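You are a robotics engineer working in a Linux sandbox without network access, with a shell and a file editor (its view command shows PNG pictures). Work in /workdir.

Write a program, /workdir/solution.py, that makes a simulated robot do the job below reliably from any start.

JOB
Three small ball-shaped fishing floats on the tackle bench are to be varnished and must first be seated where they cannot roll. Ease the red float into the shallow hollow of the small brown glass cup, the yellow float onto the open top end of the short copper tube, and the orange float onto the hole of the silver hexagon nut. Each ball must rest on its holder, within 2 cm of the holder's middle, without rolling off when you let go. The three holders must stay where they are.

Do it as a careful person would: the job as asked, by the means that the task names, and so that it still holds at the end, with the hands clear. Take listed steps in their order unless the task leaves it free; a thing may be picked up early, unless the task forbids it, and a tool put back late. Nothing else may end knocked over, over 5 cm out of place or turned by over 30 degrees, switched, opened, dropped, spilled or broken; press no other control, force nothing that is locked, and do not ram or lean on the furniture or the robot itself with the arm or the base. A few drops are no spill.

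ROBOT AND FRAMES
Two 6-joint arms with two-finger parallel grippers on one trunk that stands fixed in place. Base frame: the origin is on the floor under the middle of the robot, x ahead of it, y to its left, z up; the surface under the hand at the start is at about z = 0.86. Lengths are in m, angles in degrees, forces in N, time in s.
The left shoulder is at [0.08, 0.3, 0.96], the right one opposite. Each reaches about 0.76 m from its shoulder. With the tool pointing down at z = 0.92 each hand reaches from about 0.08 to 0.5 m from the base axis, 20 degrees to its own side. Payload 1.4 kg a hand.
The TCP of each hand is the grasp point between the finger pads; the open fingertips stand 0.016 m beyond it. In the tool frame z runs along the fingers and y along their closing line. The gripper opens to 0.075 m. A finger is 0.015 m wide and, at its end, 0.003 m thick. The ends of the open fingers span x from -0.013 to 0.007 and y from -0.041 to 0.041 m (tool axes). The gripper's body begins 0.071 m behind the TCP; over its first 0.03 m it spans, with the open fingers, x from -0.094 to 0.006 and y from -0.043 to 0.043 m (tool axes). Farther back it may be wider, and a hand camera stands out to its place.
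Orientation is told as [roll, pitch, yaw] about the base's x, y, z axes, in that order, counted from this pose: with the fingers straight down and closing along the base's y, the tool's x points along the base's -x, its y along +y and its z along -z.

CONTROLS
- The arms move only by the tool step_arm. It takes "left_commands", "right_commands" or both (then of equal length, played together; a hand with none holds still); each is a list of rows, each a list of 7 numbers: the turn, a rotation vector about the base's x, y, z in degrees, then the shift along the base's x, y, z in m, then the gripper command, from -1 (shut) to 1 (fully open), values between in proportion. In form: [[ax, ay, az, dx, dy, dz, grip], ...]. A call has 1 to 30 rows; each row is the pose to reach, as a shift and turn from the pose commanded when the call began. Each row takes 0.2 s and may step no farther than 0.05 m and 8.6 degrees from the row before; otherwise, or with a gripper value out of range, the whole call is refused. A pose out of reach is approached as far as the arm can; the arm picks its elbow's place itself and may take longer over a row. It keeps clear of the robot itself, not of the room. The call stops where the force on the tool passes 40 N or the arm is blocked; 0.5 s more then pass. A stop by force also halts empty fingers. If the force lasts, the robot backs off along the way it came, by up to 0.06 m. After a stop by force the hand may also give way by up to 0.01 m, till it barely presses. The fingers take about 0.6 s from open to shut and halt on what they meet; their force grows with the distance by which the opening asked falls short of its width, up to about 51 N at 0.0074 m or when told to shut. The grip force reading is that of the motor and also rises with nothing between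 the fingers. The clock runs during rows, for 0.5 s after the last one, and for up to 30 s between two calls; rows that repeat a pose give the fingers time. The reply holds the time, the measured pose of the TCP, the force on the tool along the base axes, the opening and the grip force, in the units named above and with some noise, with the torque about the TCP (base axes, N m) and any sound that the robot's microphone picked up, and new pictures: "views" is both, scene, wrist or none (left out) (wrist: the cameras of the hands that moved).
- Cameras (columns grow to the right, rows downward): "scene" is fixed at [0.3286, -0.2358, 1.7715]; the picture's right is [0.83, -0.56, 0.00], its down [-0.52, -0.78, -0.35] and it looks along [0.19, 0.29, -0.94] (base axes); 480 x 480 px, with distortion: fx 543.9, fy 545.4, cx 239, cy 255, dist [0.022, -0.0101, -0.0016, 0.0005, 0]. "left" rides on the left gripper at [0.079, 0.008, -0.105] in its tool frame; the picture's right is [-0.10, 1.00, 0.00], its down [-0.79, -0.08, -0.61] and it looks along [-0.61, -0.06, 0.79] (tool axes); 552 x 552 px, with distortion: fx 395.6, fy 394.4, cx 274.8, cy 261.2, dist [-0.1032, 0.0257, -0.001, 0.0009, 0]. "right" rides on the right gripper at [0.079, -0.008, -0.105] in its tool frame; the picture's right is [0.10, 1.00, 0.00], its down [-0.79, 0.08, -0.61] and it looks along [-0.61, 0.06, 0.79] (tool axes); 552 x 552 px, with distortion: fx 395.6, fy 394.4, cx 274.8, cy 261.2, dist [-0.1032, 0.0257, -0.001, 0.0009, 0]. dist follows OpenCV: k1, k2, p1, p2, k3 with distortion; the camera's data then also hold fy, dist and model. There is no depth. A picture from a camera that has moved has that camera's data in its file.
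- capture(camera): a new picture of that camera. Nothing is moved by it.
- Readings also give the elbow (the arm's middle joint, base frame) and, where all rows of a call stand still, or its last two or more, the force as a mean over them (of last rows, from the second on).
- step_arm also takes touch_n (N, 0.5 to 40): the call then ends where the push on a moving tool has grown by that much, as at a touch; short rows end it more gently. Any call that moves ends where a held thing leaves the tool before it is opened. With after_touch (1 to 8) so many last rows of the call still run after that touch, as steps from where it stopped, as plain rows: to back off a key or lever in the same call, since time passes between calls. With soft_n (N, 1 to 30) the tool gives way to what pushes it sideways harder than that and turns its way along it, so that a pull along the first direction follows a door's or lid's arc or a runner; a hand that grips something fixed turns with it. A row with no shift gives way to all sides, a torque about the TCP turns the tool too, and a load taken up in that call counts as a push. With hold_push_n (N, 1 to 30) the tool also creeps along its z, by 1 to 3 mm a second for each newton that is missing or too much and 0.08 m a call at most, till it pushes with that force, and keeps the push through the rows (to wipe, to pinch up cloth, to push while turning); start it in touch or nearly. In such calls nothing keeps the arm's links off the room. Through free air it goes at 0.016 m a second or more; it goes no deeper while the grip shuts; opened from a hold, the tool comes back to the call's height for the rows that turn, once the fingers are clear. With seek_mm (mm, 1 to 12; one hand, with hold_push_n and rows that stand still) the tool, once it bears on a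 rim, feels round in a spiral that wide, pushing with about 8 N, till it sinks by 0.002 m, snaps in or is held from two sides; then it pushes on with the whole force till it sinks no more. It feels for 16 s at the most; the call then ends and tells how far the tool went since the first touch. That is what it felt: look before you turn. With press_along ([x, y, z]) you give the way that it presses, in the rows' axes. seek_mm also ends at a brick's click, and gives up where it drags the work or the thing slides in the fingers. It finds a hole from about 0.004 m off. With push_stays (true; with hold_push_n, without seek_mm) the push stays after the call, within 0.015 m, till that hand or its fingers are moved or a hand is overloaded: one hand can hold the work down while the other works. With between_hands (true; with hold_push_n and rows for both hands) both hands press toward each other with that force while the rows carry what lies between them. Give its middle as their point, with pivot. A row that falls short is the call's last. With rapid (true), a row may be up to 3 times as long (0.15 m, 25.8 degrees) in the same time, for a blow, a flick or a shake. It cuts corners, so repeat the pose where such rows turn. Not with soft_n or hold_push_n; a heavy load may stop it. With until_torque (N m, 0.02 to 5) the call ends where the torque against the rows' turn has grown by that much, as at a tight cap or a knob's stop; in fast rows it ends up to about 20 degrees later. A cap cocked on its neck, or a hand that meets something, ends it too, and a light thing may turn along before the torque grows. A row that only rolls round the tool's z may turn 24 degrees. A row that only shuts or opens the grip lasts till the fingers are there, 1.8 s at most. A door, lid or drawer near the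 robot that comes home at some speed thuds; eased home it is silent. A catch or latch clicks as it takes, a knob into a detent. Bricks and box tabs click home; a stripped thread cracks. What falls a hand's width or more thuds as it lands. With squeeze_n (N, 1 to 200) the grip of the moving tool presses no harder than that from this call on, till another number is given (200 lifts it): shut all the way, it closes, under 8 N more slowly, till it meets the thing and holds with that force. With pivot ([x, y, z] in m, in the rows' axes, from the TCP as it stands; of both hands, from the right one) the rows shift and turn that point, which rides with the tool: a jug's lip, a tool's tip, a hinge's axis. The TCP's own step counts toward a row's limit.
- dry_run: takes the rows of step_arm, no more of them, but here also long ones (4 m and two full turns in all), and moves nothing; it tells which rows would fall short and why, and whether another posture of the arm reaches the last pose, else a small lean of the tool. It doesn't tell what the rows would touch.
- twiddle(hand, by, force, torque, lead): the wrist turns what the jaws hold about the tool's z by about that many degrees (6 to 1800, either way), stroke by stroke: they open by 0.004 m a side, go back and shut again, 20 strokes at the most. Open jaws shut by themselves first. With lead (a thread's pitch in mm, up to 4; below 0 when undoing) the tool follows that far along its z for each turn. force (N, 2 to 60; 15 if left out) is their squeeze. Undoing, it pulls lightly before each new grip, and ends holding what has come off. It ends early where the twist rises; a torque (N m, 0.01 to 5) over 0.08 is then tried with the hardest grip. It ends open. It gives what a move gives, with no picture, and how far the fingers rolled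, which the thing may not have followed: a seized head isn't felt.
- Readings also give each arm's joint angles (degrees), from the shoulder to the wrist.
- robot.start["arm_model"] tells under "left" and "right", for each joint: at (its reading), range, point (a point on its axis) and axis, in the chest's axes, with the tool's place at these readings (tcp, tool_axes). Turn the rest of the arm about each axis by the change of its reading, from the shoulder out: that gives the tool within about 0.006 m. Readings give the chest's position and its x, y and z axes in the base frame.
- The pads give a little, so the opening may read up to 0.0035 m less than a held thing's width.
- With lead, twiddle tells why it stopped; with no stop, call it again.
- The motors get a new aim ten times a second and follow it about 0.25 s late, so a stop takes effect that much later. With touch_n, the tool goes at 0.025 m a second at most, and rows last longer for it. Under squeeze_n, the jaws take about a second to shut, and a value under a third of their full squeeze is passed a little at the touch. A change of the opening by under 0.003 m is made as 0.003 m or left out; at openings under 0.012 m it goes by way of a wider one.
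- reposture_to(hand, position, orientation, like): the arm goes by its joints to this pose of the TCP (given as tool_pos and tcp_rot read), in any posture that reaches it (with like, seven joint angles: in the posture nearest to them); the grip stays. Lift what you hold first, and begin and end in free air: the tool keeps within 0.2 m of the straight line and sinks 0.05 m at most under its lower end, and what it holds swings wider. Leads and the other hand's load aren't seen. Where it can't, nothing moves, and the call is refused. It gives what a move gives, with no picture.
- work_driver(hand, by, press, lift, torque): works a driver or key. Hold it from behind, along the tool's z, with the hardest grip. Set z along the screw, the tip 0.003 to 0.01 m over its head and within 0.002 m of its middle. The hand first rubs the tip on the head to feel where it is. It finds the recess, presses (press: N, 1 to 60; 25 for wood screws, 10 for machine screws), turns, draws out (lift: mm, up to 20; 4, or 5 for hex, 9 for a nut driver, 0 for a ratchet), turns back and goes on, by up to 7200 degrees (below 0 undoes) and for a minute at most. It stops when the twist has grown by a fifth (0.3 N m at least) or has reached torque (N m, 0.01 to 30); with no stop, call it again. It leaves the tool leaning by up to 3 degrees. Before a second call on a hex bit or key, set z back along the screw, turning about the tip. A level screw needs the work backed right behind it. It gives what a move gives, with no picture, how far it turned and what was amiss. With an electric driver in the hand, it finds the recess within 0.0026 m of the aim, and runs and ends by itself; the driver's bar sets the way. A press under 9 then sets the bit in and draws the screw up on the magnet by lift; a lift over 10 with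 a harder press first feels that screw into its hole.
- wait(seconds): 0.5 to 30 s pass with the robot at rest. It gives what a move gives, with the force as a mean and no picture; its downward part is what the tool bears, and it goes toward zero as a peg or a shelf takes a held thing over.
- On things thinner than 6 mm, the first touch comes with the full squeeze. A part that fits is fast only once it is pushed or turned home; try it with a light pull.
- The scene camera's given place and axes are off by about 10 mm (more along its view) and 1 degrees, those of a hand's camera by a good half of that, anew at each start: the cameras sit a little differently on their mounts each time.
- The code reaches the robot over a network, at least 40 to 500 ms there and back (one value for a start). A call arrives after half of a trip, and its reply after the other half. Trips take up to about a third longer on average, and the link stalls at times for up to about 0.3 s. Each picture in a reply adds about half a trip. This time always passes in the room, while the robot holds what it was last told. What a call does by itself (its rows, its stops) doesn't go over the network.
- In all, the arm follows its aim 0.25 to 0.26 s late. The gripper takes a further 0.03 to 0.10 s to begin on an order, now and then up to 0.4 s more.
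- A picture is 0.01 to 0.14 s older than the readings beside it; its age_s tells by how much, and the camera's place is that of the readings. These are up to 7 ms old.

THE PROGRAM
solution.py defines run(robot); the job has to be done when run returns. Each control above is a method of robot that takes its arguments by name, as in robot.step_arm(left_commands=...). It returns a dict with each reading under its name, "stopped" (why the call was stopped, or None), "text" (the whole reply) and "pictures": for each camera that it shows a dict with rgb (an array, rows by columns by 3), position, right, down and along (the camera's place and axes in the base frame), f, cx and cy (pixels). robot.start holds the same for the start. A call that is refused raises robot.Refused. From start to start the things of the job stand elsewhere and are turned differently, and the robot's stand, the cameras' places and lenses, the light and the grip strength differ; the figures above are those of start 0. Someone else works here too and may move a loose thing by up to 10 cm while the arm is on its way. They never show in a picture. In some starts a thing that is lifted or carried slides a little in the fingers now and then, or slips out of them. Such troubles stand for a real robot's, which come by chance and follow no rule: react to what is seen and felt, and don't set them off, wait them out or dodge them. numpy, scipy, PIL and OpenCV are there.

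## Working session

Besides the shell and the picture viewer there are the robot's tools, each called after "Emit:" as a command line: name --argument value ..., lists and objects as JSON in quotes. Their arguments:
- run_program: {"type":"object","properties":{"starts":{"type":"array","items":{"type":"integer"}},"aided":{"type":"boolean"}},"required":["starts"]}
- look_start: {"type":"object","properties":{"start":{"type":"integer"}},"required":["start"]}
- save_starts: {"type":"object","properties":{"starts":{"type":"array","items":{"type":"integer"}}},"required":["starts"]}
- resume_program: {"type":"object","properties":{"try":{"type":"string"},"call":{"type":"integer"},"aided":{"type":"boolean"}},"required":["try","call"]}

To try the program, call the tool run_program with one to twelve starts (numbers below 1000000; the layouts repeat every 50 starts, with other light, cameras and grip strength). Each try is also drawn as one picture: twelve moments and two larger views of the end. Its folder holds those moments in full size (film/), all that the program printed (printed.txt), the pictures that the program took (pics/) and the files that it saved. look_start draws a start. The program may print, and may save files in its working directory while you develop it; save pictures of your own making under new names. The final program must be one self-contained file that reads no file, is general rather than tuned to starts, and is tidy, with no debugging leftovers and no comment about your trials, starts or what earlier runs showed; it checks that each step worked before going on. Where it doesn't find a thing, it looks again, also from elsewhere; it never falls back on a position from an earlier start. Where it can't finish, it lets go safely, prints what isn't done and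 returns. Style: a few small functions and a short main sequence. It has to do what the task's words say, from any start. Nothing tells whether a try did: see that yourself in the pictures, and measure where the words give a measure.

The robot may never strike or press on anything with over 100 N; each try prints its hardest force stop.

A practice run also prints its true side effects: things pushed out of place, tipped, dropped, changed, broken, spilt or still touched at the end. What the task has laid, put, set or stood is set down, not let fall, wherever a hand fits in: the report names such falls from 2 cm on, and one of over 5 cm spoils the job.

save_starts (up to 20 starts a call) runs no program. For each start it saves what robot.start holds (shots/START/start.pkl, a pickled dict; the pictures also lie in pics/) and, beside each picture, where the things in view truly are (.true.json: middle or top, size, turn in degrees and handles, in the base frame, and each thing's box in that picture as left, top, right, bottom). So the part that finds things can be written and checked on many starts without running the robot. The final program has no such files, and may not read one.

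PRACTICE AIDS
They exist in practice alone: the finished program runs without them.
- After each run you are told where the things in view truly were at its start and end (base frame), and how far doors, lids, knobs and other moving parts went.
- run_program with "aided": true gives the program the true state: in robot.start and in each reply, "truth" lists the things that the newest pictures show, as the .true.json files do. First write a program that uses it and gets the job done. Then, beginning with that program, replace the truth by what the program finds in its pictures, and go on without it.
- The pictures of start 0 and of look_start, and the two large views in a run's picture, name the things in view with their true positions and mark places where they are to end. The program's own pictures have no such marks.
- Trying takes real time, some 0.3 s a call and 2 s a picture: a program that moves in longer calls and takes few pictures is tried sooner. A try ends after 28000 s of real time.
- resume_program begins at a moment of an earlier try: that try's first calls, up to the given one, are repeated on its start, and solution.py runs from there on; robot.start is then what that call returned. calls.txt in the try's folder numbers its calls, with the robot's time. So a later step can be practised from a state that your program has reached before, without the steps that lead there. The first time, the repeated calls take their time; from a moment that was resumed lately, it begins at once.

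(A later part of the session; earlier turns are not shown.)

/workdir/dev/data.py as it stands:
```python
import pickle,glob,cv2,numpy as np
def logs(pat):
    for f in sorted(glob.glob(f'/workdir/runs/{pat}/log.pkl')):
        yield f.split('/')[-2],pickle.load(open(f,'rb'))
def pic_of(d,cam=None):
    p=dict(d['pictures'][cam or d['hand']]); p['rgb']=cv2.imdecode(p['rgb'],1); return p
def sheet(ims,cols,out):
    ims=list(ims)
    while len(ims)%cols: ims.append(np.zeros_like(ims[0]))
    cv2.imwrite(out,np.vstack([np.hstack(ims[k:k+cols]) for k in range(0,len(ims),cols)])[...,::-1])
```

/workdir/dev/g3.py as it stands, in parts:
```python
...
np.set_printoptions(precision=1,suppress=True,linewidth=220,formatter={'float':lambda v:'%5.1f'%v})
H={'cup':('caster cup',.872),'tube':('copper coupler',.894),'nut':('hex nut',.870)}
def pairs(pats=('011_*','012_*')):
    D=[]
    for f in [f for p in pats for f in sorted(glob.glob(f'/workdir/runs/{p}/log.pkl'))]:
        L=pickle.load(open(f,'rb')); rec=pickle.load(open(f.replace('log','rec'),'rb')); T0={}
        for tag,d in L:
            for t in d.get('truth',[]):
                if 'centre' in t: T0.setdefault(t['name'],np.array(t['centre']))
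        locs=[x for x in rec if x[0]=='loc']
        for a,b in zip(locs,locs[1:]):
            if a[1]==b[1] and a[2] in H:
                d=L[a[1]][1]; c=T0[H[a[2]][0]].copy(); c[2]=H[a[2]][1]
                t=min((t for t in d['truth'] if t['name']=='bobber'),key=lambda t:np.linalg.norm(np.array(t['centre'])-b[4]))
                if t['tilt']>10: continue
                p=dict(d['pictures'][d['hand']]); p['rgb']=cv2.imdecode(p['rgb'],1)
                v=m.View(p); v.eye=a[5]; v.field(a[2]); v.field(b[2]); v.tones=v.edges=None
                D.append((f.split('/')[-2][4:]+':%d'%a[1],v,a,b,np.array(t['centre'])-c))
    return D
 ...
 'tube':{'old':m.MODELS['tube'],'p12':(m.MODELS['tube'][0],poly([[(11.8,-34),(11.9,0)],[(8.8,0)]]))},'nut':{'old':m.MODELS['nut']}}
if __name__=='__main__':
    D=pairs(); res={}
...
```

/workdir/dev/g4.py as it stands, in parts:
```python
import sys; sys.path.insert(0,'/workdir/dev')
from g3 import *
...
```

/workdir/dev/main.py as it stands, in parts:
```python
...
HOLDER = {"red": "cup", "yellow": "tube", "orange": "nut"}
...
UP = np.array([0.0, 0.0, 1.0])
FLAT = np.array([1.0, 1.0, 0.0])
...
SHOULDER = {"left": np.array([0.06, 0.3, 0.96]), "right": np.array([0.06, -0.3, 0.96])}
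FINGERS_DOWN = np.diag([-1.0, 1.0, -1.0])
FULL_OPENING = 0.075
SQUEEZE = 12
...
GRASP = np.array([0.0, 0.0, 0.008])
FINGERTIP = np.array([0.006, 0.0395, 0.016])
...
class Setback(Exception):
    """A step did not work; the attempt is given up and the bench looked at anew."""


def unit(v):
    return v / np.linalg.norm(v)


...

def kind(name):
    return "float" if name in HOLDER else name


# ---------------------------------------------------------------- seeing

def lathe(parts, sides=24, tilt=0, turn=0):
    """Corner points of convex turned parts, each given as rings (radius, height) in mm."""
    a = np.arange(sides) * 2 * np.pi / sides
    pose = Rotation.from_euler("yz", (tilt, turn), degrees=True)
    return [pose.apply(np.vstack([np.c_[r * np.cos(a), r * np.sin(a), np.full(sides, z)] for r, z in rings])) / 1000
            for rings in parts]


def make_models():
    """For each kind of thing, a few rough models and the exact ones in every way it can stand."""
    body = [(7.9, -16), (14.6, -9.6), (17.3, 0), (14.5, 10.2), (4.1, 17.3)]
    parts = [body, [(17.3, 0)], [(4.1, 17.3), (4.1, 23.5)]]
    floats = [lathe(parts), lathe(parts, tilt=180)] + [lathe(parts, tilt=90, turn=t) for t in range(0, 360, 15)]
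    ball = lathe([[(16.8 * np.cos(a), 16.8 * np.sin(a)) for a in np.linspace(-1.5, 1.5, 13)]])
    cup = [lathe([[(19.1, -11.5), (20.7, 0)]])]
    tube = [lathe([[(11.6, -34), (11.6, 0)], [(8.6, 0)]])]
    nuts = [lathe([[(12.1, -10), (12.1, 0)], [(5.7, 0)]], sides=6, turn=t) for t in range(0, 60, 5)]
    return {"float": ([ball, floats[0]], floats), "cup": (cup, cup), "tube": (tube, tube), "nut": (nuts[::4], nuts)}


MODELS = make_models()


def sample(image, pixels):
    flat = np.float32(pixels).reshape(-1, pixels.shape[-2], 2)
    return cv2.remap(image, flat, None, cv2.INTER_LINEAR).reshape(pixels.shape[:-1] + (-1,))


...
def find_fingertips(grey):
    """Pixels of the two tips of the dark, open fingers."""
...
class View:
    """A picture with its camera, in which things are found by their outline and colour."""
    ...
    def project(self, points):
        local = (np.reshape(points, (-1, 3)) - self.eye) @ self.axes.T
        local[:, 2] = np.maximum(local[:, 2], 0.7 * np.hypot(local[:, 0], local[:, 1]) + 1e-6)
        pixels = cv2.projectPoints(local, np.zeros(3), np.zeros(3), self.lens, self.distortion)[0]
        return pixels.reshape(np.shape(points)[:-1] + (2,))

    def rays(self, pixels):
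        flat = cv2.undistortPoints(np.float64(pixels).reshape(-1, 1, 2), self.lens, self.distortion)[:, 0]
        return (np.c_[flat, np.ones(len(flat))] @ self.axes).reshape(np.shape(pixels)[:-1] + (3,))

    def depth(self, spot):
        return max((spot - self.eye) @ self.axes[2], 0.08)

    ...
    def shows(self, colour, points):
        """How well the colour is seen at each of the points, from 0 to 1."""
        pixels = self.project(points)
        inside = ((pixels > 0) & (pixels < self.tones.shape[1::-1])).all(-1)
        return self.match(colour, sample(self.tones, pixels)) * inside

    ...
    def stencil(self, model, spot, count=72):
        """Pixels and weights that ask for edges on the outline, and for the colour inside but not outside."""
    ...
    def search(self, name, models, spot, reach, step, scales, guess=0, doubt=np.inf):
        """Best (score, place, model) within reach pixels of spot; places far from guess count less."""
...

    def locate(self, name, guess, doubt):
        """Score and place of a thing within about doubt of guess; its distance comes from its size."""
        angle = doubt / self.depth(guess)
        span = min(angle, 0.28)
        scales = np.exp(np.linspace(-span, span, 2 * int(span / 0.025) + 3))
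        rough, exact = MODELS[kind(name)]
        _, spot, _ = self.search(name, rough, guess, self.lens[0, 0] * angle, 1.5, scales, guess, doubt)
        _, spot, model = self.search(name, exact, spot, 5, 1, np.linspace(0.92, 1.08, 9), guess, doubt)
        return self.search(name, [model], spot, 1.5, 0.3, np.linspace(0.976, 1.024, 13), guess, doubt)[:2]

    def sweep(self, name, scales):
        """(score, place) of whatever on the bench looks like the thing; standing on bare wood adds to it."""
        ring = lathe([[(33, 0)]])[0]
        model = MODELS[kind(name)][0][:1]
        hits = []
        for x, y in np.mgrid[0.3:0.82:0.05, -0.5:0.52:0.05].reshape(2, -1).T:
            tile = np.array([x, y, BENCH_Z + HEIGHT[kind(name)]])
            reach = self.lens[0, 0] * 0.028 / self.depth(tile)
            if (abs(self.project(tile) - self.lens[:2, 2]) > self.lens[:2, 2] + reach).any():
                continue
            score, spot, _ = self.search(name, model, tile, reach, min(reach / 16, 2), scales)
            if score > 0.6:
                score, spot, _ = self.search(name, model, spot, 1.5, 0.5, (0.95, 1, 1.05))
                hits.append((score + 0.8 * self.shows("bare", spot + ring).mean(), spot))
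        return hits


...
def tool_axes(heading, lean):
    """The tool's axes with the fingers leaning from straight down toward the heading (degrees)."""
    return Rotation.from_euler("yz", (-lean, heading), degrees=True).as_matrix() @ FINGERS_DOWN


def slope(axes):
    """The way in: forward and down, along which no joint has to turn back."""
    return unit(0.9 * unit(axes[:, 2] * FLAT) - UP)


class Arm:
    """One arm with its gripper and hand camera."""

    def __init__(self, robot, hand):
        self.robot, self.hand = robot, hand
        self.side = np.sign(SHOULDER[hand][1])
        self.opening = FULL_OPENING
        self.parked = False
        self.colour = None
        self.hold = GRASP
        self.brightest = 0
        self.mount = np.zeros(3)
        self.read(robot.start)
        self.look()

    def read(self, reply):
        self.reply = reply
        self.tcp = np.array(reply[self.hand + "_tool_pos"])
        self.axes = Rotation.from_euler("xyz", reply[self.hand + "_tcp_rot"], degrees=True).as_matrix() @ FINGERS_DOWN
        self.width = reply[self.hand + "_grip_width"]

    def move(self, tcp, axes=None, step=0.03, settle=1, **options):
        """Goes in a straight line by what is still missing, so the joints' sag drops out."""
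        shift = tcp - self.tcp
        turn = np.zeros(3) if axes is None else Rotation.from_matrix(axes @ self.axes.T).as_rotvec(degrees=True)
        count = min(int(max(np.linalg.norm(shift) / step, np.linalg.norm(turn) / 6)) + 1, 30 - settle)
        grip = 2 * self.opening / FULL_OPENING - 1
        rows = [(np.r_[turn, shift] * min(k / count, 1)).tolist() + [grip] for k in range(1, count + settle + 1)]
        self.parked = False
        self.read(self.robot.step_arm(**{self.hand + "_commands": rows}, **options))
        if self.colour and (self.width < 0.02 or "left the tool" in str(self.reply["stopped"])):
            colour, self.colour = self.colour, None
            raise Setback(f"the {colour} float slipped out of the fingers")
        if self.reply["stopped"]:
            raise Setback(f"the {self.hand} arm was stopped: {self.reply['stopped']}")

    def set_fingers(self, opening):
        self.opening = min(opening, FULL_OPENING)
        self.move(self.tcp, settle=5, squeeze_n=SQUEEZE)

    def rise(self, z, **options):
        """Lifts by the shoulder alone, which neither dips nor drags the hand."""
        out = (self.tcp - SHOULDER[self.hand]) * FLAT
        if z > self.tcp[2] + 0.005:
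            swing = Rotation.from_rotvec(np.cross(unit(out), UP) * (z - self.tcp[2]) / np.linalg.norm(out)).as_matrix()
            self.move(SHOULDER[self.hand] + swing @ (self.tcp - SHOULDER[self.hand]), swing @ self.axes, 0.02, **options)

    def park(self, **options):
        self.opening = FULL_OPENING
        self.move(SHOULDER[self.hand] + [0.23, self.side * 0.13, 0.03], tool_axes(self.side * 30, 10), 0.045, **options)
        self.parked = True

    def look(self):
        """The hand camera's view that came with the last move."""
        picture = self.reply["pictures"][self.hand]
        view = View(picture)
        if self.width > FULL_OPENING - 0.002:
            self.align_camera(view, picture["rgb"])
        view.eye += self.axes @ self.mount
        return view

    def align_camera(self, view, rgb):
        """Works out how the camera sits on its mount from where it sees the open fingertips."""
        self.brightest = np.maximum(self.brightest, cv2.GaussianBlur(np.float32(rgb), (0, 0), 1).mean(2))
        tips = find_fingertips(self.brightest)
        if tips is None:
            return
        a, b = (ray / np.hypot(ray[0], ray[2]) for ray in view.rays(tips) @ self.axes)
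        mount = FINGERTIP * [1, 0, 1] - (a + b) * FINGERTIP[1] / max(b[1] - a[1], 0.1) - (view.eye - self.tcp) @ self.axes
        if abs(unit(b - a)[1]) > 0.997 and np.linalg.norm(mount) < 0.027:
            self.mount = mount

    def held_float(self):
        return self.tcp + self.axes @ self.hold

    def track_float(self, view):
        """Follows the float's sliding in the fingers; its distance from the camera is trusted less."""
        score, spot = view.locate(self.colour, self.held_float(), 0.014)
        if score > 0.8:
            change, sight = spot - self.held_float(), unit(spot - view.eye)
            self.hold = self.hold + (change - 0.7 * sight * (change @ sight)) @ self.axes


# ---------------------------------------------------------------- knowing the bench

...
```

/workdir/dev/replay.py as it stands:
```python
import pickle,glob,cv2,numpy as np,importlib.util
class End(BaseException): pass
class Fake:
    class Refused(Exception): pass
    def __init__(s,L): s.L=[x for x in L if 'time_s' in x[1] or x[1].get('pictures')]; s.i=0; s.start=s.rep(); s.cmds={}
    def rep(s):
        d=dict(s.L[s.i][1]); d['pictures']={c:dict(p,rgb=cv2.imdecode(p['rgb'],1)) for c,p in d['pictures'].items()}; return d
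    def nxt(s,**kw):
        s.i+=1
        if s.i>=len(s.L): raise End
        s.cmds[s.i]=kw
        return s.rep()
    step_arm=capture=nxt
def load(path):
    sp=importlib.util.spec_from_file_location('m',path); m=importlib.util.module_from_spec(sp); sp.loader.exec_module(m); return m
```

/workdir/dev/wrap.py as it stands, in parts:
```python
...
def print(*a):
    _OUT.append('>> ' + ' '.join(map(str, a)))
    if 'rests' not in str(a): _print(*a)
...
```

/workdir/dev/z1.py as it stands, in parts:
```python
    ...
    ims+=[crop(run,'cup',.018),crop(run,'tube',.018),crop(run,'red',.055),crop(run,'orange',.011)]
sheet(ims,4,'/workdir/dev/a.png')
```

```bash
cd /workdir && python - <<'E'
s=open('dev/main.py').read()
def rep(a,b,n=1):
    global s
    assert s.count(a)==n,(a,s.count(a))
    s=s.replace(a,b)
def between(a,b,new):
    global s
    i=s.index(a); j=s.index(b,i); s=s[:i]+new+s[j:]

rep('''def kind(name):
    return "float" if name in HOLDER else name
''','''def kind(name):
    return "float" if name in HOLDER else name


def label(name):
    return f"the {name} float" if name in HOLDER else f"the {name}"
''')
rep('''    cup = [lathe([[(19.1, -11.5), (20.7, 0)]])]
''','''    cup = [lathe([[(19.1, -11.5), (20.7, 0)]])]
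    cups = [lathe([[(19.4, -11.8), (21, 0)], [(21, 0)]], sides=12, turn=t) for t in range(0, 30, 5)]
''')
rep('"cup": (cup, cup)','"cup": (cup, cups)')
between('    def locate(self, name, guess, doubt):','    def sweep(','''    def locate(self, name, guess, doubt, models=None):
        """Score, place and model of a thing within about doubt of guess; its distance comes from its size."""
        angle = doubt / self.depth(guess)
        span = min(angle, 0.28)
        scales = np.exp(np.linspace(-span, span, 2 * int(span / 0.025) + 3))
        rough, exact = models or MODELS[kind(name)]
        _, spot, _ = self.search(name, rough, guess, self.lens[0, 0] * angle, 1.5, scales, guess, doubt)
        _, spot, model = self.search(name, exact, spot, 5, 1, np.linspace(0.92, 1.08, 9), guess, doubt)
        return self.search(name, [model], spot, 1.5, 0.3, np.linspace(0.976, 1.024, 13), guess, doubt)

    def levelling(self, name, spot, model):
        """The turn of the camera that makes a thing look as level as it stands."""
        ahead = unit((spot - self.eye) * FLAT)
        turn = np.eye(3)
        for axis in (np.cross(UP, ahead), ahead):
            turns = Rotation.from_rotvec(np.outer(np.arange(-7.5, 8, 1.5), axis), degrees=True)
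            scores = np.array([self.search(name, [[part @ turn @ tilt for part in model]], spot, 4, 0.8,
                                           np.linspace(0.92, 1.08, 13))[0] for tilt in turns.as_matrix()])
            turn = turn @ turns.mean(np.exp((scores - scores.max()) / 0.025)).as_matrix()
        return turn

''')
between('def slope(axes):','class Arm:','''def slope(axes):
    """The way in: forward and down, along which no joint has to turn back."""
    return unit(0.9 * unit(axes[:, 2] * FLAT) - UP)


''')
between('class Arm:','# ---------------------------------------------------------------- knowing','''class Arm:
    """One arm with its gripper and hand camera."""

    def __init__(self, robot, hand):
        self.robot, self.hand = robot, hand
        self.side = np.sign(SHOULDER[hand][1])
        self.opening = FULL_OPENING
        self.parked = False
        # The float in the fingers: its colour, middle and model in the tool frame, and where it came from.
        self.colour, self.hold, self.model, self.origin = None, GRASP, None, None
        # What the pictures tell of the true turn of the tool and the true place of its camera.
        self.skew, self.mount, self.brightest = np.eye(3), np.zeros(3), 0
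        self.read(robot.start)
        self.look()

    def read(self, reply):
        self.reply = reply
        self.tcp = np.array(reply[self.hand + "_tool_pos"])
        turn = Rotation.from_euler("xyz", reply[self.hand + "_tcp_rot"], degrees=True).as_matrix()
        self.axes = turn @ FINGERS_DOWN @ self.skew
        self.width = reply[self.hand + "_grip_width"]

    def move(self, tcp, axes=None, step=0.03, settle=1, **options):
        """Goes in a straight line by what is still missing, so the joints' sag drops out."""
        shift = tcp - self.tcp
        turn = np.zeros(3) if axes is None else Rotation.from_matrix(axes @ self.axes.T).as_rotvec(degrees=True)
        count = min(int(max(np.linalg.norm(shift) / step, np.linalg.norm(turn) / 6)) + 1, 30 - settle)
        grip = 2 * self.opening / FULL_OPENING - 1
        rows = [(np.r_[turn, shift] * min(k / count, 1)).tolist() + [grip] for k in range(1, count + settle + 1)]
        self.parked = False
        self.read(self.robot.step_arm(**{self.hand + "_commands": rows}, **options))
        if self.colour and (self.width < 0.02 or "left the tool" in str(self.reply["stopped"])):
            colour, self.colour, self.hold = self.colour, None, GRASP
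            raise Setback(f"{label(colour)} slipped out of the fingers")
        if self.reply["stopped"]:
            raise Setback(f"the {self.hand} arm was {self.reply['stopped']}")

    def set_fingers(self, opening):
        self.opening = min(opening, FULL_OPENING)
        self.move(self.tcp, settle=5, squeeze_n=SQUEEZE)

    def rise(self, z):
        """Lifts by the shoulder alone, which neither dips nor drags the hand."""
        for _ in range(2):
            if z > self.tcp[2] + 0.012:
                out = self.tcp - SHOULDER[self.hand]
                angle = (z - self.tcp[2]) / np.linalg.norm(out)
                swing = Rotation.from_rotvec(unit(np.cross(out, UP)) * angle).as_matrix()
                self.move(SHOULDER[self.hand] + swing @ out, swing @ self.axes, 0.02)

    def park(self, **options):
        self.opening = FULL_OPENING
        self.move(SHOULDER[self.hand] + [0.23, self.side * 0.13, 0.03], tool_axes(self.side * 30, 10), 0.045, **options)
        self.parked = True

    def look(self):
        """The hand camera's view that came with the last move."""
        picture = self.reply["pictures"][self.hand]
        view = View(picture)
        turn = self.axes @ self.skew @ self.axes.T
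        view.eye, view.axes = self.tcp + turn @ (view.eye - self.tcp), view.axes @ turn.T
        if self.width > FULL_OPENING - 0.002:
            self.align_camera(view, picture["rgb"])
        view.eye += self.axes @ self.mount
        return view

    def align_camera(self, view, rgb):
        """Works out how the camera sits on its mount from where it sees the open fingertips."""
        self.brightest = np.maximum(self.brightest, cv2.GaussianBlur(np.float32(rgb), (0, 0), 1).mean(2))
        tips = find_fingertips(self.brightest)
        if tips is None:
            return
        a, b = (ray / np.hypot(ray[0], ray[2]) for ray in view.rays(tips) @ self.axes)
        eye = FINGERTIP * [1, 0, 1] - (a + b) * FINGERTIP[1] / max(b[1] - a[1], 0.1)
        mount = eye - (view.eye - self.tcp) @ self.axes
        if abs(unit(b - a)[1]) > 0.997 and np.linalg.norm(mount) < 0.027:
            self.mount = mount

    def see(self, name, guess, doubt, least):
        """Place and model of a thing near guess; how level it looks corrects the tool's turn."""
        view = self.look()
        score, spot, model = view.locate(name, guess, doubt)
        if score < least:
            raise Unseen(f"the {self.hand} hand's camera does not see {label(name)}")
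        turn = view.levelling(name, spot, model)
        skew = self.skew @ self.axes.T @ turn @ self.axes
        if Rotation.from_matrix(skew).magnitude() < np.radians(11):
            self.skew, spot = skew, self.tcp + turn @ (spot - self.tcp)
            self.read(self.reply)
        return self.look().locate(name, spot, 0.015)[1:]

    def track_float(self):
        """Follows the float's sliding in the fingers; its distance from the camera is trusted less."""
        view, expected = self.look(), self.tcp + self.axes @ self.hold
        models = [[part @ self.axes.T for part in self.model]]
        score, spot, _ = view.locate(self.colour, expected, 0.014, (models, models))
        if score > 0.8:
            change, sight = spot - expected, unit(spot - view.eye)
            self.hold = self.hold + (change - 0.6 * sight * (change @ sight)) @ self.axes


''')
rep('''    """A step did not work; the attempt is given up and the bench looked at anew."""
''','''    """A step did not work; the attempt is given up and the bench looked at anew."""


class Unseen(Setback):
    """A thing is not where it was looked for."""
''')
open('dev/main.py','w').write(s)
E
cat > dev/g5.py <<'E'
# drives Arm.see of the new main over the v1 logs
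import sys; sys.path.insert(0,'/workdir/dev')
from replay import *
from scipy.spatial.transform import Rotation as R
from multiprocessing import Pool
np.set_printoptions(precision=1,suppress=True,linewidth=220,formatter={'float':lambda v:'%5.1f'%v})
H={'cup':('caster cup',.872),'tube':('copper coupler',.894),'nut':('hex nut',.870)}
def one(f):
    m=load(sys.argv[1]); L=pickle.load(open(f,'rb')); rec=pickle.load(open(f.replace('log','rec'),'rb')); r=Fake(L); T0={}
    for tag,d in L:
        for t in d.get('truth',[]):
            if 'centre' in t: T0.setdefault(t['name'],np.array(t['centre']))
    def rep(i):
        d=dict(L[i][1]); d['pictures']={c:dict(p,rgb=cv2.imdecode(p['rgb'],1)) for c,p in d['pictures'].items()}; return d
    arms={h:m.Arm(r,h) for h in ('left','right')}; out=[]; txt=[]; first={}
    for x in rec:
        if x[0]=='loc': first.setdefault(x[1],x)
    for i,(tag,d) in enumerate(L):
        if not d.get('hand'): continue
        a=arms[d['hand']]; a.read(rep(i))
        if i<5: a.look()
        if i in first:
            x=first[i]
            try: spot,model=a.see(x[2],x[6] if x[7]>.05 else spot,x[7],.7)
            except m.Setback: continue
            sk=R.from_matrix(a.skew).as_rotvec(degrees=True)
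            if x[2] in H:
                if x[7]>.05: continue
                a.track_float(); c=T0[H[x[2]][0]].copy(); c[2]=H[x[2]][1]; held=a.tcp+a.axes@a.hold
                t=min((t for t in d['truth'] if t['name']=='bobber'),key=lambda t:np.linalg.norm(np.array(t['centre'])-held))
                o=a.axes[:,2]*[1,1,0]; o/=np.linalg.norm(o); B=np.array([o,np.cross([0,0,1],o),[0,0,1]])*1000
                e=B@(held-spot-(np.array(t['centre'])-c)); out.append((x[2],x[7],e))
                if x[7]==.011: txt.append(' '.join(map(str,[f.split('/')[-2][4:].ljust(8),x[2].ljust(4),e,'skew pick',pk,'put',sk,'hold0',h0*1000,'hold',a.hold*1000,'stem',stem*10,t['tilt']])))
            else: pk=sk; col=x[2]
        if 'pick_up/set_fingers' in tag:
            a.colour=col; h0=a.hold=(spot-a.tcp)@a.axes*[1,0,1]; a.model=[p@a.axes for p in model]; stem=m.unit(model[-1].mean(0))
    return out,txt
if __name__=='__main__':
    R_=Pool(2).map(one,[f for p in ('011_*','012_*') for f in sorted(glob.glob(f'/workdir/runs/{p}/log.pkl'))])
    if len(sys.argv)>2: print('\n'.join(t for o,tx in R_ for t in tx))
    for n in H:
        for dd in (.018,.011):
            r=np.array([x[2] for o,_ in R_ for x in o if x[0]==n and x[1]==dd]); print(n.ljust(4),dd,r.mean(0),r.std(0))
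E
export OMP_NUM_THREADS=1 OPENBLAS_NUM_THREADS=1; time python dev/g5.py dev/main.py v
```

```text
start0   cup  [ -2.0  -0.5   1.2] skew pick [  0.1   1.3  -0.1] put [  0.1   1.2  -0.1] hold0 [  5.1   0.0   7.7] hold [  3.5  -0.2   8.2] stem [ -0.0  -0.0  10.0] 2
start0   tube [ -2.0  -0.0  -0.5] skew pick [  0.2   1.2  -0.1] put [  0.3   0.5  -0.2] hold0 [  3.9  -0.0   6.4] hold [  8.4   0.4   9.4] stem [ -0.0  -0.0  10.0] 4
start0   nut  [ -1.4  -0.3   0.3] skew pick [ -1.5   2.1   1.1] put [ -1.1   2.6   1.0] hold0 [  1.7   0.0   6.4] hold [  0.6  -0.4   6.6] stem [ -0.0  -0.0  10.0] 2
start1   cup  [ -4.5  -0.1   0.4] skew pick [ -0.0  -2.3   0.0] put [ -0.3  -1.0   0.3] hold0 [  3.7  -0.0   6.0] hold [  5.9  -0.0   7.9] stem [ -0.0  -0.0  10.0] 3
start1   tube [ -2.4  -0.3  -0.4] skew pick [  1.2  -2.7  -0.8] put [ -0.2  -2.1   0.4] hold0 [  6.2  -0.0   7.0] hold [  6.9  -0.2   6.0] stem [  8.7  -5.0   0.0] 1
start1   nut  [ -1.2   0.6   0.3] skew pick [  0.4   2.9  -0.3] put [  1.3   2.2  -0.8] hold0 [  2.2   0.0   7.4] hold [  2.0   0.2   7.5] stem [ -0.0  -0.0  10.0] 0
start1   nut  [ -3.0  -0.1   1.7] skew pick [ -2.7 -10.2   2.3] put [  0.0   3.8  -0.4] hold0 [ -0.7  -0.0   3.0] hold [  2.8   0.5   2.7] stem [ 10.0  -0.0   0.0] 87
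start12  cup  [ -0.9  -0.0   0.6] skew pick [ -0.3   2.2   0.3] put [ -0.1   2.2   0.0] hold0 [  4.2   0.0   6.6] hold [  3.7  -0.4   7.3] stem [ -0.0  -0.0  10.0] 1
start12  tube [  0.6  -0.5  -0.6] skew pick [ -0.7   1.6   0.5] put [ -0.3   1.8   0.2] hold0 [  3.7   0.0   6.7] hold [  3.6  -0.2   7.0] stem [ -0.0  -0.0  10.0] 3
start12  nut  [ -1.1   0.4   0.1] skew pick [  1.2   2.1  -1.1] put [  1.7   4.7  -1.9] hold0 [  0.2  -0.0   6.4] hold [ -0.7   0.1   6.6] stem [ -0.0  -0.0  10.0] 9
start2   cup  [ -1.3   1.9  -0.3] skew pick [  2.2  -0.4  -1.5] put [  2.2  -0.3  -1.5] hold0 [  2.9   0.0   6.4] hold [  0.5   0.5   7.2] stem [ -0.0  -0.0  10.0] 3
start2   tube [  0.1   0.3  -1.1] skew pick [ -0.1  -5.8   0.1] put [  0.1  -6.0  -0.0] hold0 [  2.0  -0.0   6.4] hold [  1.2  -0.2   8.2] stem [ -0.0  -0.0  10.0] 1
start2   nut  [ -1.1   0.7   0.2] skew pick [  2.3  -0.9  -1.5] put [  2.6   0.1  -1.8] hold0 [  0.3   0.0   7.6] hold [  1.3   0.3   9.7] stem [ -0.0  -0.0  10.0] 5
start3   cup  [ -0.5   1.0  -0.2] skew pick [  1.2  -1.2  -1.0] put [  0.7  -1.2  -0.5] hold0 [  4.9   0.0   7.4] hold [  6.4   0.8  10.9] stem [ -0.0  -0.0  10.0] 5
start3   tube [ -1.3  -0.7   0.1] skew pick [ -2.0   2.1   1.5] put [ -1.7   1.3   1.2] hold0 [  4.4   0.0   5.8] hold [  7.5  -0.4   7.9] stem [ -0.0  -0.0  10.0] 14
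start3   nut  [ -1.3  -0.2   0.3] skew pick [  0.7  -1.2  -0.6] put [  0.7  -0.7  -0.5] hold0 [  4.7  -0.0   6.1] hold [  4.7   0.3   6.1] stem [ -0.0  -0.0  10.0] 4
start4   cup  [ -1.9  -0.9  -0.1] skew pick [  0.6   2.1  -0.4] put [ -1.1  -0.5   0.9] hold0 [  0.9  -0.0   8.6] hold [  2.9   0.0   8.9] stem [ -0.0  -0.0  10.0] 3
start4   tube [ -0.9  -0.3  -0.4] skew pick [ -1.2   1.5   1.0] put [ -0.4   0.9   0.5] hold0 [  4.5   0.0   7.9] hold [  3.4  -0.8   7.9] stem [ -0.0  -0.0  10.0] 1
start4   nut  [ -1.0  -0.7  -0.3] skew pick [ -0.7   1.5   0.6] put [ -1.8   0.3   1.4] hold0 [  3.4   0.0   7.3] hold [  3.3  -0.7   8.0] stem [ -0.0  -0.0  10.0] 1
start5   cup  [ -0.1   0.7   0.9] skew pick [  0.8   4.6  -0.7] put [  1.5   4.5  -1.3] hold0 [  2.9  -0.0   2.0] hold [  2.7  -0.5   2.4] stem [ -0.0  -0.0  10.0] 1
start5   tube [  0.1   0.3  -0.0] skew pick [  0.4   4.3  -0.7] put [  1.1   3.7  -1.1] hold0 [  3.5   0.0   5.4] hold [  3.5  -0.3   5.4] stem [ -0.0  -0.0  10.0] 2
start5   nut  [  0.6   0.0   0.7] skew pick [  2.3  -0.2  -1.5] put [  2.0   0.5  -1.3] hold0 [  3.5   0.0   7.0] hold [  3.4   0.5   6.9] stem [ -0.0  -0.0  10.0] 1
start6   cup  [ -0.7  -0.2   0.1] skew pick [ -0.9  -2.0   0.7] put [ -1.7  -2.6   1.3] hold0 [  5.8  -0.0   5.3] hold [  5.8   0.2   5.8] stem [ -0.0  -0.0  10.0] 2
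start6   tube [ -1.6  -0.8   0.5] skew pick [  0.3  -4.3  -0.2] put [  0.4  -5.0  -0.3] hold0 [  0.3  -0.0   7.2] hold [  0.8  -0.0   7.1] stem [ -0.0  -0.0  10.0] 3
start7   cup  [ -1.0   0.4  -0.1] skew pick [ -0.8   0.5  -0.1] put [ -0.5   0.3  -0.3] hold0 [  4.0   0.0   6.4] hold [  4.0  -0.2   6.2] stem [ -0.0  -0.0  10.0] 2
start7   tube [ -0.3  -0.5  -0.8] skew pick [ -0.6   0.5  -0.2] put [ -0.6   0.5  -0.3] hold0 [  3.9   0.0   6.3] hold [  3.9  -0.5   6.3] stem [ -0.0  -0.0  10.0] 3
start7   nut  [ -1.3  -1.0   0.7] skew pick [ -1.6   0.9   1.1] put [ -1.5   1.4   1.0] hold0 [  4.2  -0.0   6.9] hold [  4.6  -0.1   6.4] stem [ -0.0  -0.0  10.0] 1
cup  0.018 [ -1.7   0.7   0.4] [  1.1   1.8   0.5]
cup  0.011 [ -1.4   0.2   0.3] [  1.2   0.8   0.5]
tube 0.018 [ -1.3  -0.4  -0.3] [  1.4   0.9   0.5]
tube 0.011 [ -0.9  -0.3  -0.4] [  1.0   0.4   0.4]
nut  0.018 [ -1.5  -0.3   0.9] [  0.8   1.9   0.6]
nut  0.011 [ -1.2  -0.1   0.4] [  0.8   0.5   0.5]
real	1m51.661s
user	3m32.212s
sys	0m1.812s
```

```bash
cd /workdir && python - <<'E'
s=open('dev/main.py').read()
def rep(a,b,n=1):
    global s
    assert s.count(a)==n,(a,s.count(a))
    s=s.replace(a,b)
rep('''        _, spot, model = self.search(name, exact, spot, 5, 1,''','''        if name in HOLDER:
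            exact = self.painted_like(name, exact, spot)
        _, spot, model = self.search(name, exact, spot, 5, 1,''')
rep('''    def locate(self, name, guess, doubt, models=None):''','''    def painted_like(self, colour, models, spot):
        """Those of a float's models that have the painted half on the side where it is seen."""
        ball = MODELS["float"][0][0][0]
        facing = ball[ball @ unit(self.eye - spot) > 0.006]
        paint = self.shows(colour, spot + facing)
        fits = np.array([np.mean(abs(paint - (facing @ stem(model) < 0))) for model in models])
        return [model for model, fit in zip(models, fits) if fit > fits.max() - 0.04]

    def locate(self, name, guess, doubt, models=None):''')
rep('''MODELS = make_models()
''','''MODELS = make_models()


def stem(model):
    """The way that a float's stem points."""
    return unit(model[-1].mean(0))
''')
rep('''        turn = view.levelling(name, spot, model)
''','''        if name in HOLDER and stem(model)[2] < 0.9:
            return spot, model
        turn = view.levelling(name, spot, model)
''')
open('dev/main.py','w').write(s)
E
sed -n 1,60p dev/e4.py; python - <<'E'
import pickle
L=pickle.load(open('/workdir/runs/007_start50/log.pkl','rb'))
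print(type(L),len(L)); print([x[0] for x in L][:60]); print(L[5][1].keys())
E
```

```text
from see import *
import data,pickle,sys
from f1 import tips
from multiprocessing import Pool
from scipy.spatial.transform import Rotation as Rot
def pose(d,h): return np.array(d[h+'_tool_pos']),Rot.from_euler('xyz',d[h+'_tcp_rot'],degrees=True).as_matrix()@np.diag([-1,1,-1])
TIP=np.array([.0075,.0395,.016])
def mount(d,h,px):
    v=View(data.pic_of(d,h)); p,R=pose(d,h); a,b=v.rays(px)@R
    w=np.linalg.lstsq(np.c_[-a,b],[0,2*TIP[1],0],rcond=None)[0]
    if (b-a)[1]<0: w=-w
    # equal depth along the tool's x-z part
    k=2*TIP[1]/abs(b[1]/np.hypot(b[0],b[2])-a[1]/np.hypot(a[0],a[2]))
    mid=k*(a/np.hypot(a[0],a[2])+b/np.hypot(b[0],b[2]))/2
    return TIP*[1,0,1]-mid-(v.eye-p)@R
def one(name):
    L=next(data.logs(name))[1]; D=dict(L); M={}; res=[]; rng=np.random.default_rng(0)
    for h in('left','right'):
        ds=[d for t,d in L if t in('start','raise') and h in d['pictures']]
        M[h]=mount(ds[0],h,tips([data.pic_of(d,h)['rgb'] for d in ds])[0])
    if name=='006_start19': M['left']*=0
    def view(d):
        v=View(data.pic_of(d)); p,R=pose(d,d['hand']); v.eye=v.eye+R@M[d['hand']]; return v,p,R
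    for col,hol in SEATS.items():
        if name=='006_start12' and col=='yellow': continue
        off=np.r_[rng.normal(0,.012,2),0]; doubt=.035
        for t in ('pick0.085','pick0.04','pick0.015'):
            d=D[col+' '+t]; v,p,R=view(d); c=np.array(d['T'][col]['centre'])
            sc,spot=v.locate(col,c+off,doubt); off=spot-c; doubt=.015; held=(spot-p)@R
            res.append(dict(run=name,col=col,tag=t,what='float',sc=sc,spot=spot,true=c,cam=v.eye,p=p,R=R))
        if name=='006_start4' and col=='yellow': continue
        p,R=pose(D[col+' pick0'],d['hand']); held=(spot-p)@R
        off=np.r_[rng.normal(0,.006,2),0]; doubt=.04; held[1]=0
        for t in ('place0.085','place0.04','place0.015'):
            d=D[col+' '+t]; v,p,R=view(d); c=np.array(d['T'][col]['centre'])
            sc,spot=v.locate(col,p+R@held if t!='back' else last,.012); held=(spot-p)@R; last=spot
            res.append(dict(run=name,col=col,tag=t,what='float',sc=sc,spot=spot,true=c,cam=v.eye,p=p,R=R))
            if t=='lift': continue
            c=np.r_[d['T'][hol]['centre'][:2],d['T'][hol]['foot_top_z'][1]]
            sc,spot=v.locate(hol,c+off,doubt if t!='back' else .025); off=spot-c; doubt=.015 if t=='place0.085' else .01
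            res.append(dict(run=name,col=col,tag=t,what=hol,sc=sc,spot=spot,true=c,cam=v.eye,p=p,R=R))
    return res,M
if __name__=='__main__':
    import glob; cv2.setNumThreads(1)
    out=Pool(2).map(one,sorted(f.split('/')[-2] for f in glob.glob('/workdir/runs/00[567]_*/log.pkl')))
    pickle.dump([r for o in out for r in o[0]],open('res4.pkl','wb'))
    R={(r['run'],r['col'],r['tag'],r['what']):r for o in out for r in o[0]}
    for t in ('place0.04','place0.015'):
        E=[];K=[]
        for (run,col,tag,what),a in R.items():
            if tag==t and what=='float':
                b=R[run,col,t,SEATS[col]]; e=(a['spot']-b['spot']-a['true']+b['true'])*1000; o=unit(a['R'][:,2]*[1,1,0]); E.append([e@o,np.cross(o,e)[2],e[2]]); K.append(run[9:]+col[0])
        E=np.array(E); n=np.linalg.norm(E,axis=1); print(t,'mean',E.mean(0).round(1),'sd',E.std(0).round(1),'worst',[(K[i],int(n[i])) for i in np.argsort(-n)[:5]])
    print({w:np.percentile([r['sc'] for k,r in R.items() if (k[3],k[2][:4])==w],[0,10,50]).round(1).tolist() for w in [('float','pick'),('float','plac'),('cup','plac'),('tube','plac'),('nut','plac')]})
<class 'list'> 87
['start', 'raise', 'park', 'raise', 'park', 'survey', 'x', 'x', 'x', 'x', 'x', 'x', 'x', 'x', 'park', 'survey', 'red pre', 'red pick0.085', 'red pick0.04', 'red pick0.015', 'red pick0', 'red shut', 'red lift', 'red carry', 'red place0.085', 'red place0.04', 'red place0.015', 'red place0', 'red open', 'red clear', 'red back', 'park', 'survey', 'x', 'x', 'x', 'x', 'x', 'x', 'x', 'x', 'park', 'survey', 'yellow pre', 'yellow pick0.085', 'yellow pick0.04', 'yellow pick0.015', 'yellow pick0', 'yellow shut', 'yellow lift', 'yellow carry', 'yellow place0.085', 'yellow place0.04', 'yellow place0.015', 'yellow place0', 'yellow open', 'yellow clear', 'yellow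 back', 'park', 'survey']
dict_keys(['stopped', 'text', 'taken', 'truth', 'pictures', 'T', 'hand'])
```

```bash
cd /workdir && cat > dev/g6.py <<'E'
import sys; sys.path.insert(0,'/workdir/dev')
from replay import *
from multiprocessing import Pool
from data import sheet
m=load('/workdir/dev/main.py')
def views():
    for f in sorted(glob.glob('/workdir/runs/007_*/log.pkl')):
        for tag,d in pickle.load(open(f,'rb')):
            if tag.split()[-1] in('pre','pick0.04','pick0') and d['pictures']:
                c=tag.split()[0]; t=d['T'][c]; yield f.split('/')[-2][9:]+c[0]+tag.split()[1],d,c,np.array(t['centre']),.04,t
    for f in sorted(glob.glob('/workdir/runs/01[12]_*/log.pkl')):
        L=pickle.load(open(f,'rb'))
        for x in pickle.load(open(f.replace('log','rec'),'rb')):
            if x[0]=='loc' and x[2] in m.HOLDER and x[7] in(.055,.018,.012) and x[3]>1:
                d=L[x[1]][1]; t=min((t for t in d['truth'] if t['name']=='bobber'),key=lambda t:np.linalg.norm(np.array(t['centre'])-x[4]))
                yield f.split('/')[-2][9:]+x[2][0]+str(x[1]),d,x[2],x[4],.025,t
def one(a):
    key,d,c,g,doubt,t=a
    p=dict(d['pictures'][d['hand']]); p['rgb']=cv2.imdecode(p['rgb'],1); v=m.View(p)
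    sc,spot,model=v.locate(c,g,doubt); st=m.stem(model); im=None
    if t['tilt']>20 or st[2]<.9:
        q=v.project(spot); r=int(395*.03/v.depth(spot)); S=100/r
        im=cv2.resize(cv2.getRectSubPix(p['rgb'],(2*r,2*r),tuple(map(float,q))),(200,200))
        for u in v.stencil(model,spot)[0][:72]: cv2.circle(im,tuple(int(z) for z in (u-q)*S+100),1,(0,255,255),-1)
        im=im[::-1,::-1].copy(); cv2.putText(im,key+' %.1f'%sc,(2,12),0,.4,(255,255,255),1)
    return key,t['tilt'],t['yaw'],round(np.degrees(np.arccos(np.clip(st[2],-1,1)))),round(np.degrees(np.arctan2(st[1],st[0]))),round(sc,1),im
if __name__=='__main__':
    o=Pool(2).map(one,list(views())); print(len(o),'upright ok',sum(x[1]<20 and x[3]==0 for x in o),'of',sum(x[1]<20 for x in o))
    print([x[:6] for x in o if x[6] is not None])
    sheet([x[6] for x in o if x[6] is not None][:48],8,'/workdir/dev/a.png')
E
export OMP_NUM_THREADS=1 OPENBLAS_NUM_THREADS=1; time python dev/g6.py
```

```text
128 upright ok 97 of 104
[('50ypick0.04', 90, 81.0, 90, 180, np.float64(2.0)), ('50ypick0', 90, 81.0, 90, 180, np.float64(2.0)), ('52ypick0.04', 90, -178.0, 90, 90, np.float64(1.8)), ('52ypick0', 90, -180.0, 90, 90, np.float64(1.9)), ('52opick0.04', 90, -18.0, 90, 60, np.float64(1.5)), ('52opick0', 90, -18.0, 90, 0, np.float64(1.6)), ('55rpick0.04', 90, 23.0, 90, 75, np.float64(1.6)), ('55rpick0', 90, 24.0, 90, 180, np.float64(1.4)), ('55opick0.04', 180, 6.0, 180, -2, np.float64(1.7)), ('55opick0', 180, 6.0, 90, 30, np.float64(1.5)), ('57ypick0.04', 90, 111.0, 90, 15, np.float64(1.7)), ('57ypick0', 90, 111.0, 90, -45, np.float64(1.6)), ('1o54', 90, 114.0, 180, -2, np.float64(1.4)), ('1o56', 90, 114.0, 90, 15, np.float64(1.8)), ('1o58', 90, 114.0, 90, 15, np.float64(1.7)), ('12o41', 0, 33.0, 90, 45, np.float64(1.3)), ('12o43',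 0, 33.0, 90, 15, np.float64(1.7)), ('2o43', 0, -5.0, 90, 15, np.float64(1.5)), ('2o45', 0, -5.0, 90, 15, np.float64(1.3)), ('3o46', 0, -61.0, 90, 45, np.float64(1.3)), ('3o48', 0, -61.0, 90, 15, np.float64(1.7)), ('5o46', 0, 136.0, 90, 60, np.float64(1.3)), ('6o51', 90, -21.0, 180, -2, np.float64(1.3)), ('6o53', 90, -21.0, 90, 30, np.float64(1.3)), ('6o55', 90, -21.0, 90, 60, np.float64(1.4)), ('6o62', 90, 116.0, 180, -2, np.float64(1.3)), ('6o64', 90, 116.0, 90, 0, np.float64(1.5)), ('6o66', 90, 116.0, 90, 0, np.float64(1.5)), ('6o72', 90, 91.0, 180, -2, np.float64(1.4)), ('6o74', 90, 91.0, 90, 0, np.float64(1.5)), ('6o76', 90, 91.0, 90, -15, np.float64(1.1))]
real	0m42.505s
user	1m20.086s
sys	0m0.737s
```

View /workdir/dev/a.png

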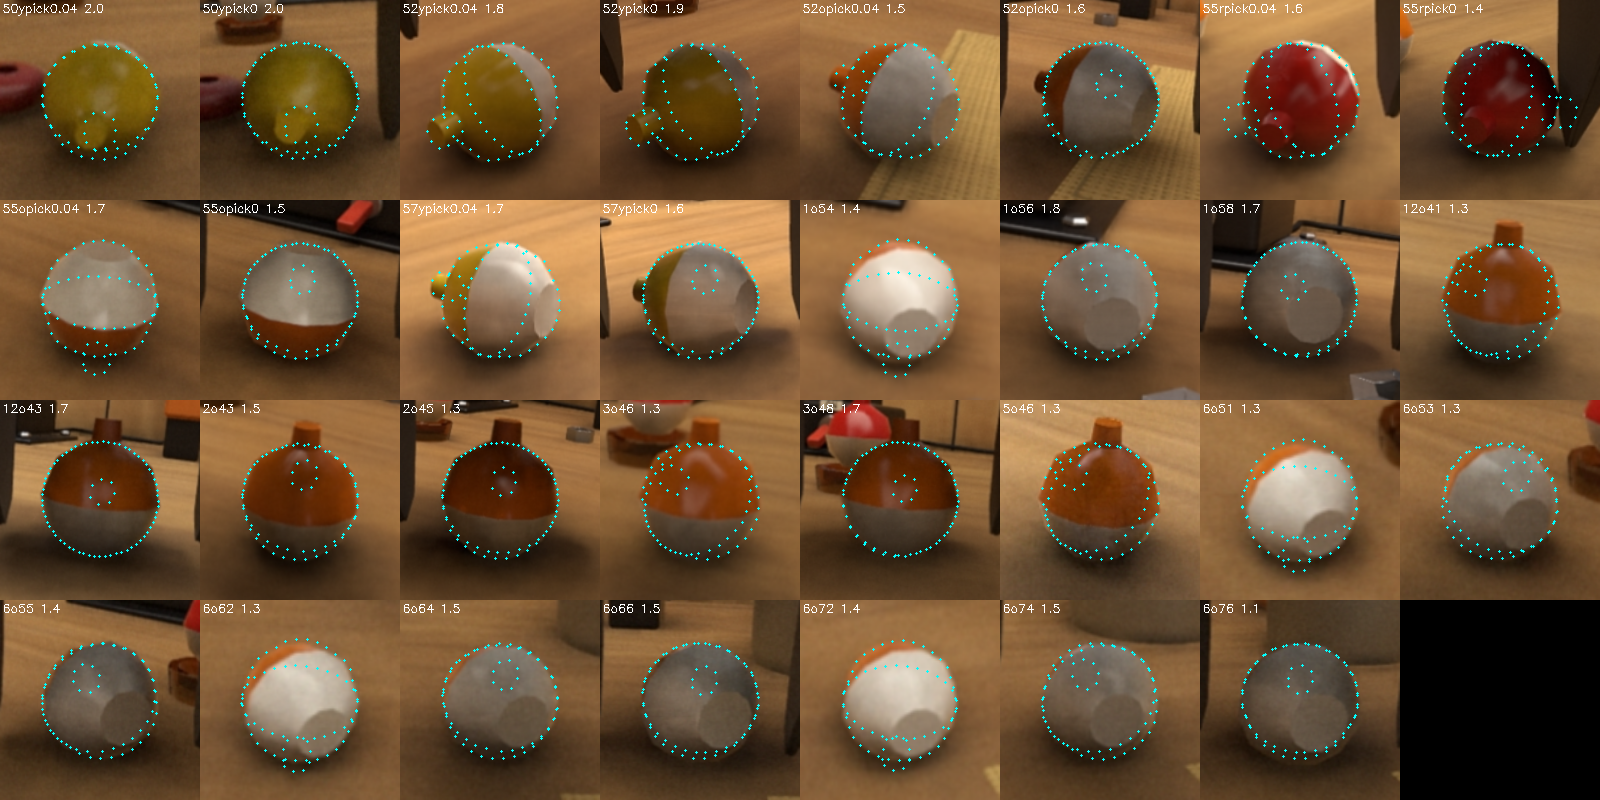

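```bash
cd /workdir && python - <<'E'
s=open('dev/main.py').read()
def rep(a,b,n=1):
    global s
    assert s.count(a)==n,(a,s.count(a))
    s=s.replace(a,b)
i=s.index('    def painted_like'); j=s.index('    def locate(')
s=s[:i]+'''    def painted_like(self, models, spot):
        """That one of a float's models which has the painted half on the side where it is seen."""
        ball = MODELS["float"][0][0][0]
        facing = ball[ball @ unit(self.eye - spot) > 0.005]
        paint = np.clip(sample(self.tones, self.project(spot + facing))[:, 1:].sum(1) - 0.05, -0.25, 0.25)
        return max(models, key=lambda model: paint @ np.tanh(facing @ stem(model) / 0.002))

'''+s[j:]
rep('exact = self.painted_like(name, exact, spot)','exact = [self.painted_like(exact, spot)]')
open('dev/main.py','w').write(s)
E
sed -i 's/print(\[x\[:6\] for x in o if x\[6\] is not None\])/print([(x[0],x[1],x[3],int((x[4]-x[2]+45)%90-45),float(x[5])) for x in o if x[6] is not None])/' dev/g6.py
export OMP_NUM_THREADS=1 OPENBLAS_NUM_THREADS=1; time python dev/g6.py
```

```text
128 upright ok 103 of 104
[('50ypick0.04', 90, 90, 9, 2.0), ('50ypick0', 90, 90, 9, 2.0), ('52ypick0.04', 90, 90, -2, 1.8), ('52ypick0', 90, 90, 15, 1.4), ('52opick0.04', 90, 90, -12, 1.5), ('52opick0', 90, 90, -12, 1.6), ('55rpick0.04', 90, 90, -8, 1.9), ('55rpick0', 90, 90, 21, 1.7), ('55opick0.04', 180, 180, -8, 1.7), ('55opick0', 180, 180, -8, 1.4), ('57ypick0.04', 90, 90, -6, 1.7), ('57ypick0', 90, 90, -6, 1.7), ('1o54', 90, 180, -26, 1.4), ('1o56', 90, 90, -9, 1.8), ('1o58', 90, 90, -24, 1.6), ('5r16', 0, 90, -40, 1.4), ('6o51', 90, 90, 6, 1.7), ('6o53', 90, 90, -9, 1.3), ('6o55', 90, 90, -9, 1.4), ('6o62', 90, 90, 4, 1.7), ('6o64', 90, 90, -26, 1.5), ('6o66', 90, 90, -11, 1.5), ('6o72', 90, 90, -1, 1.7), ('6o74', 90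, 90, -16, 1.4), ('6o76', 90, 90, -16, 1.1)]
real	0m41.254s
user	1m17.826s
sys	0m0.751s
```

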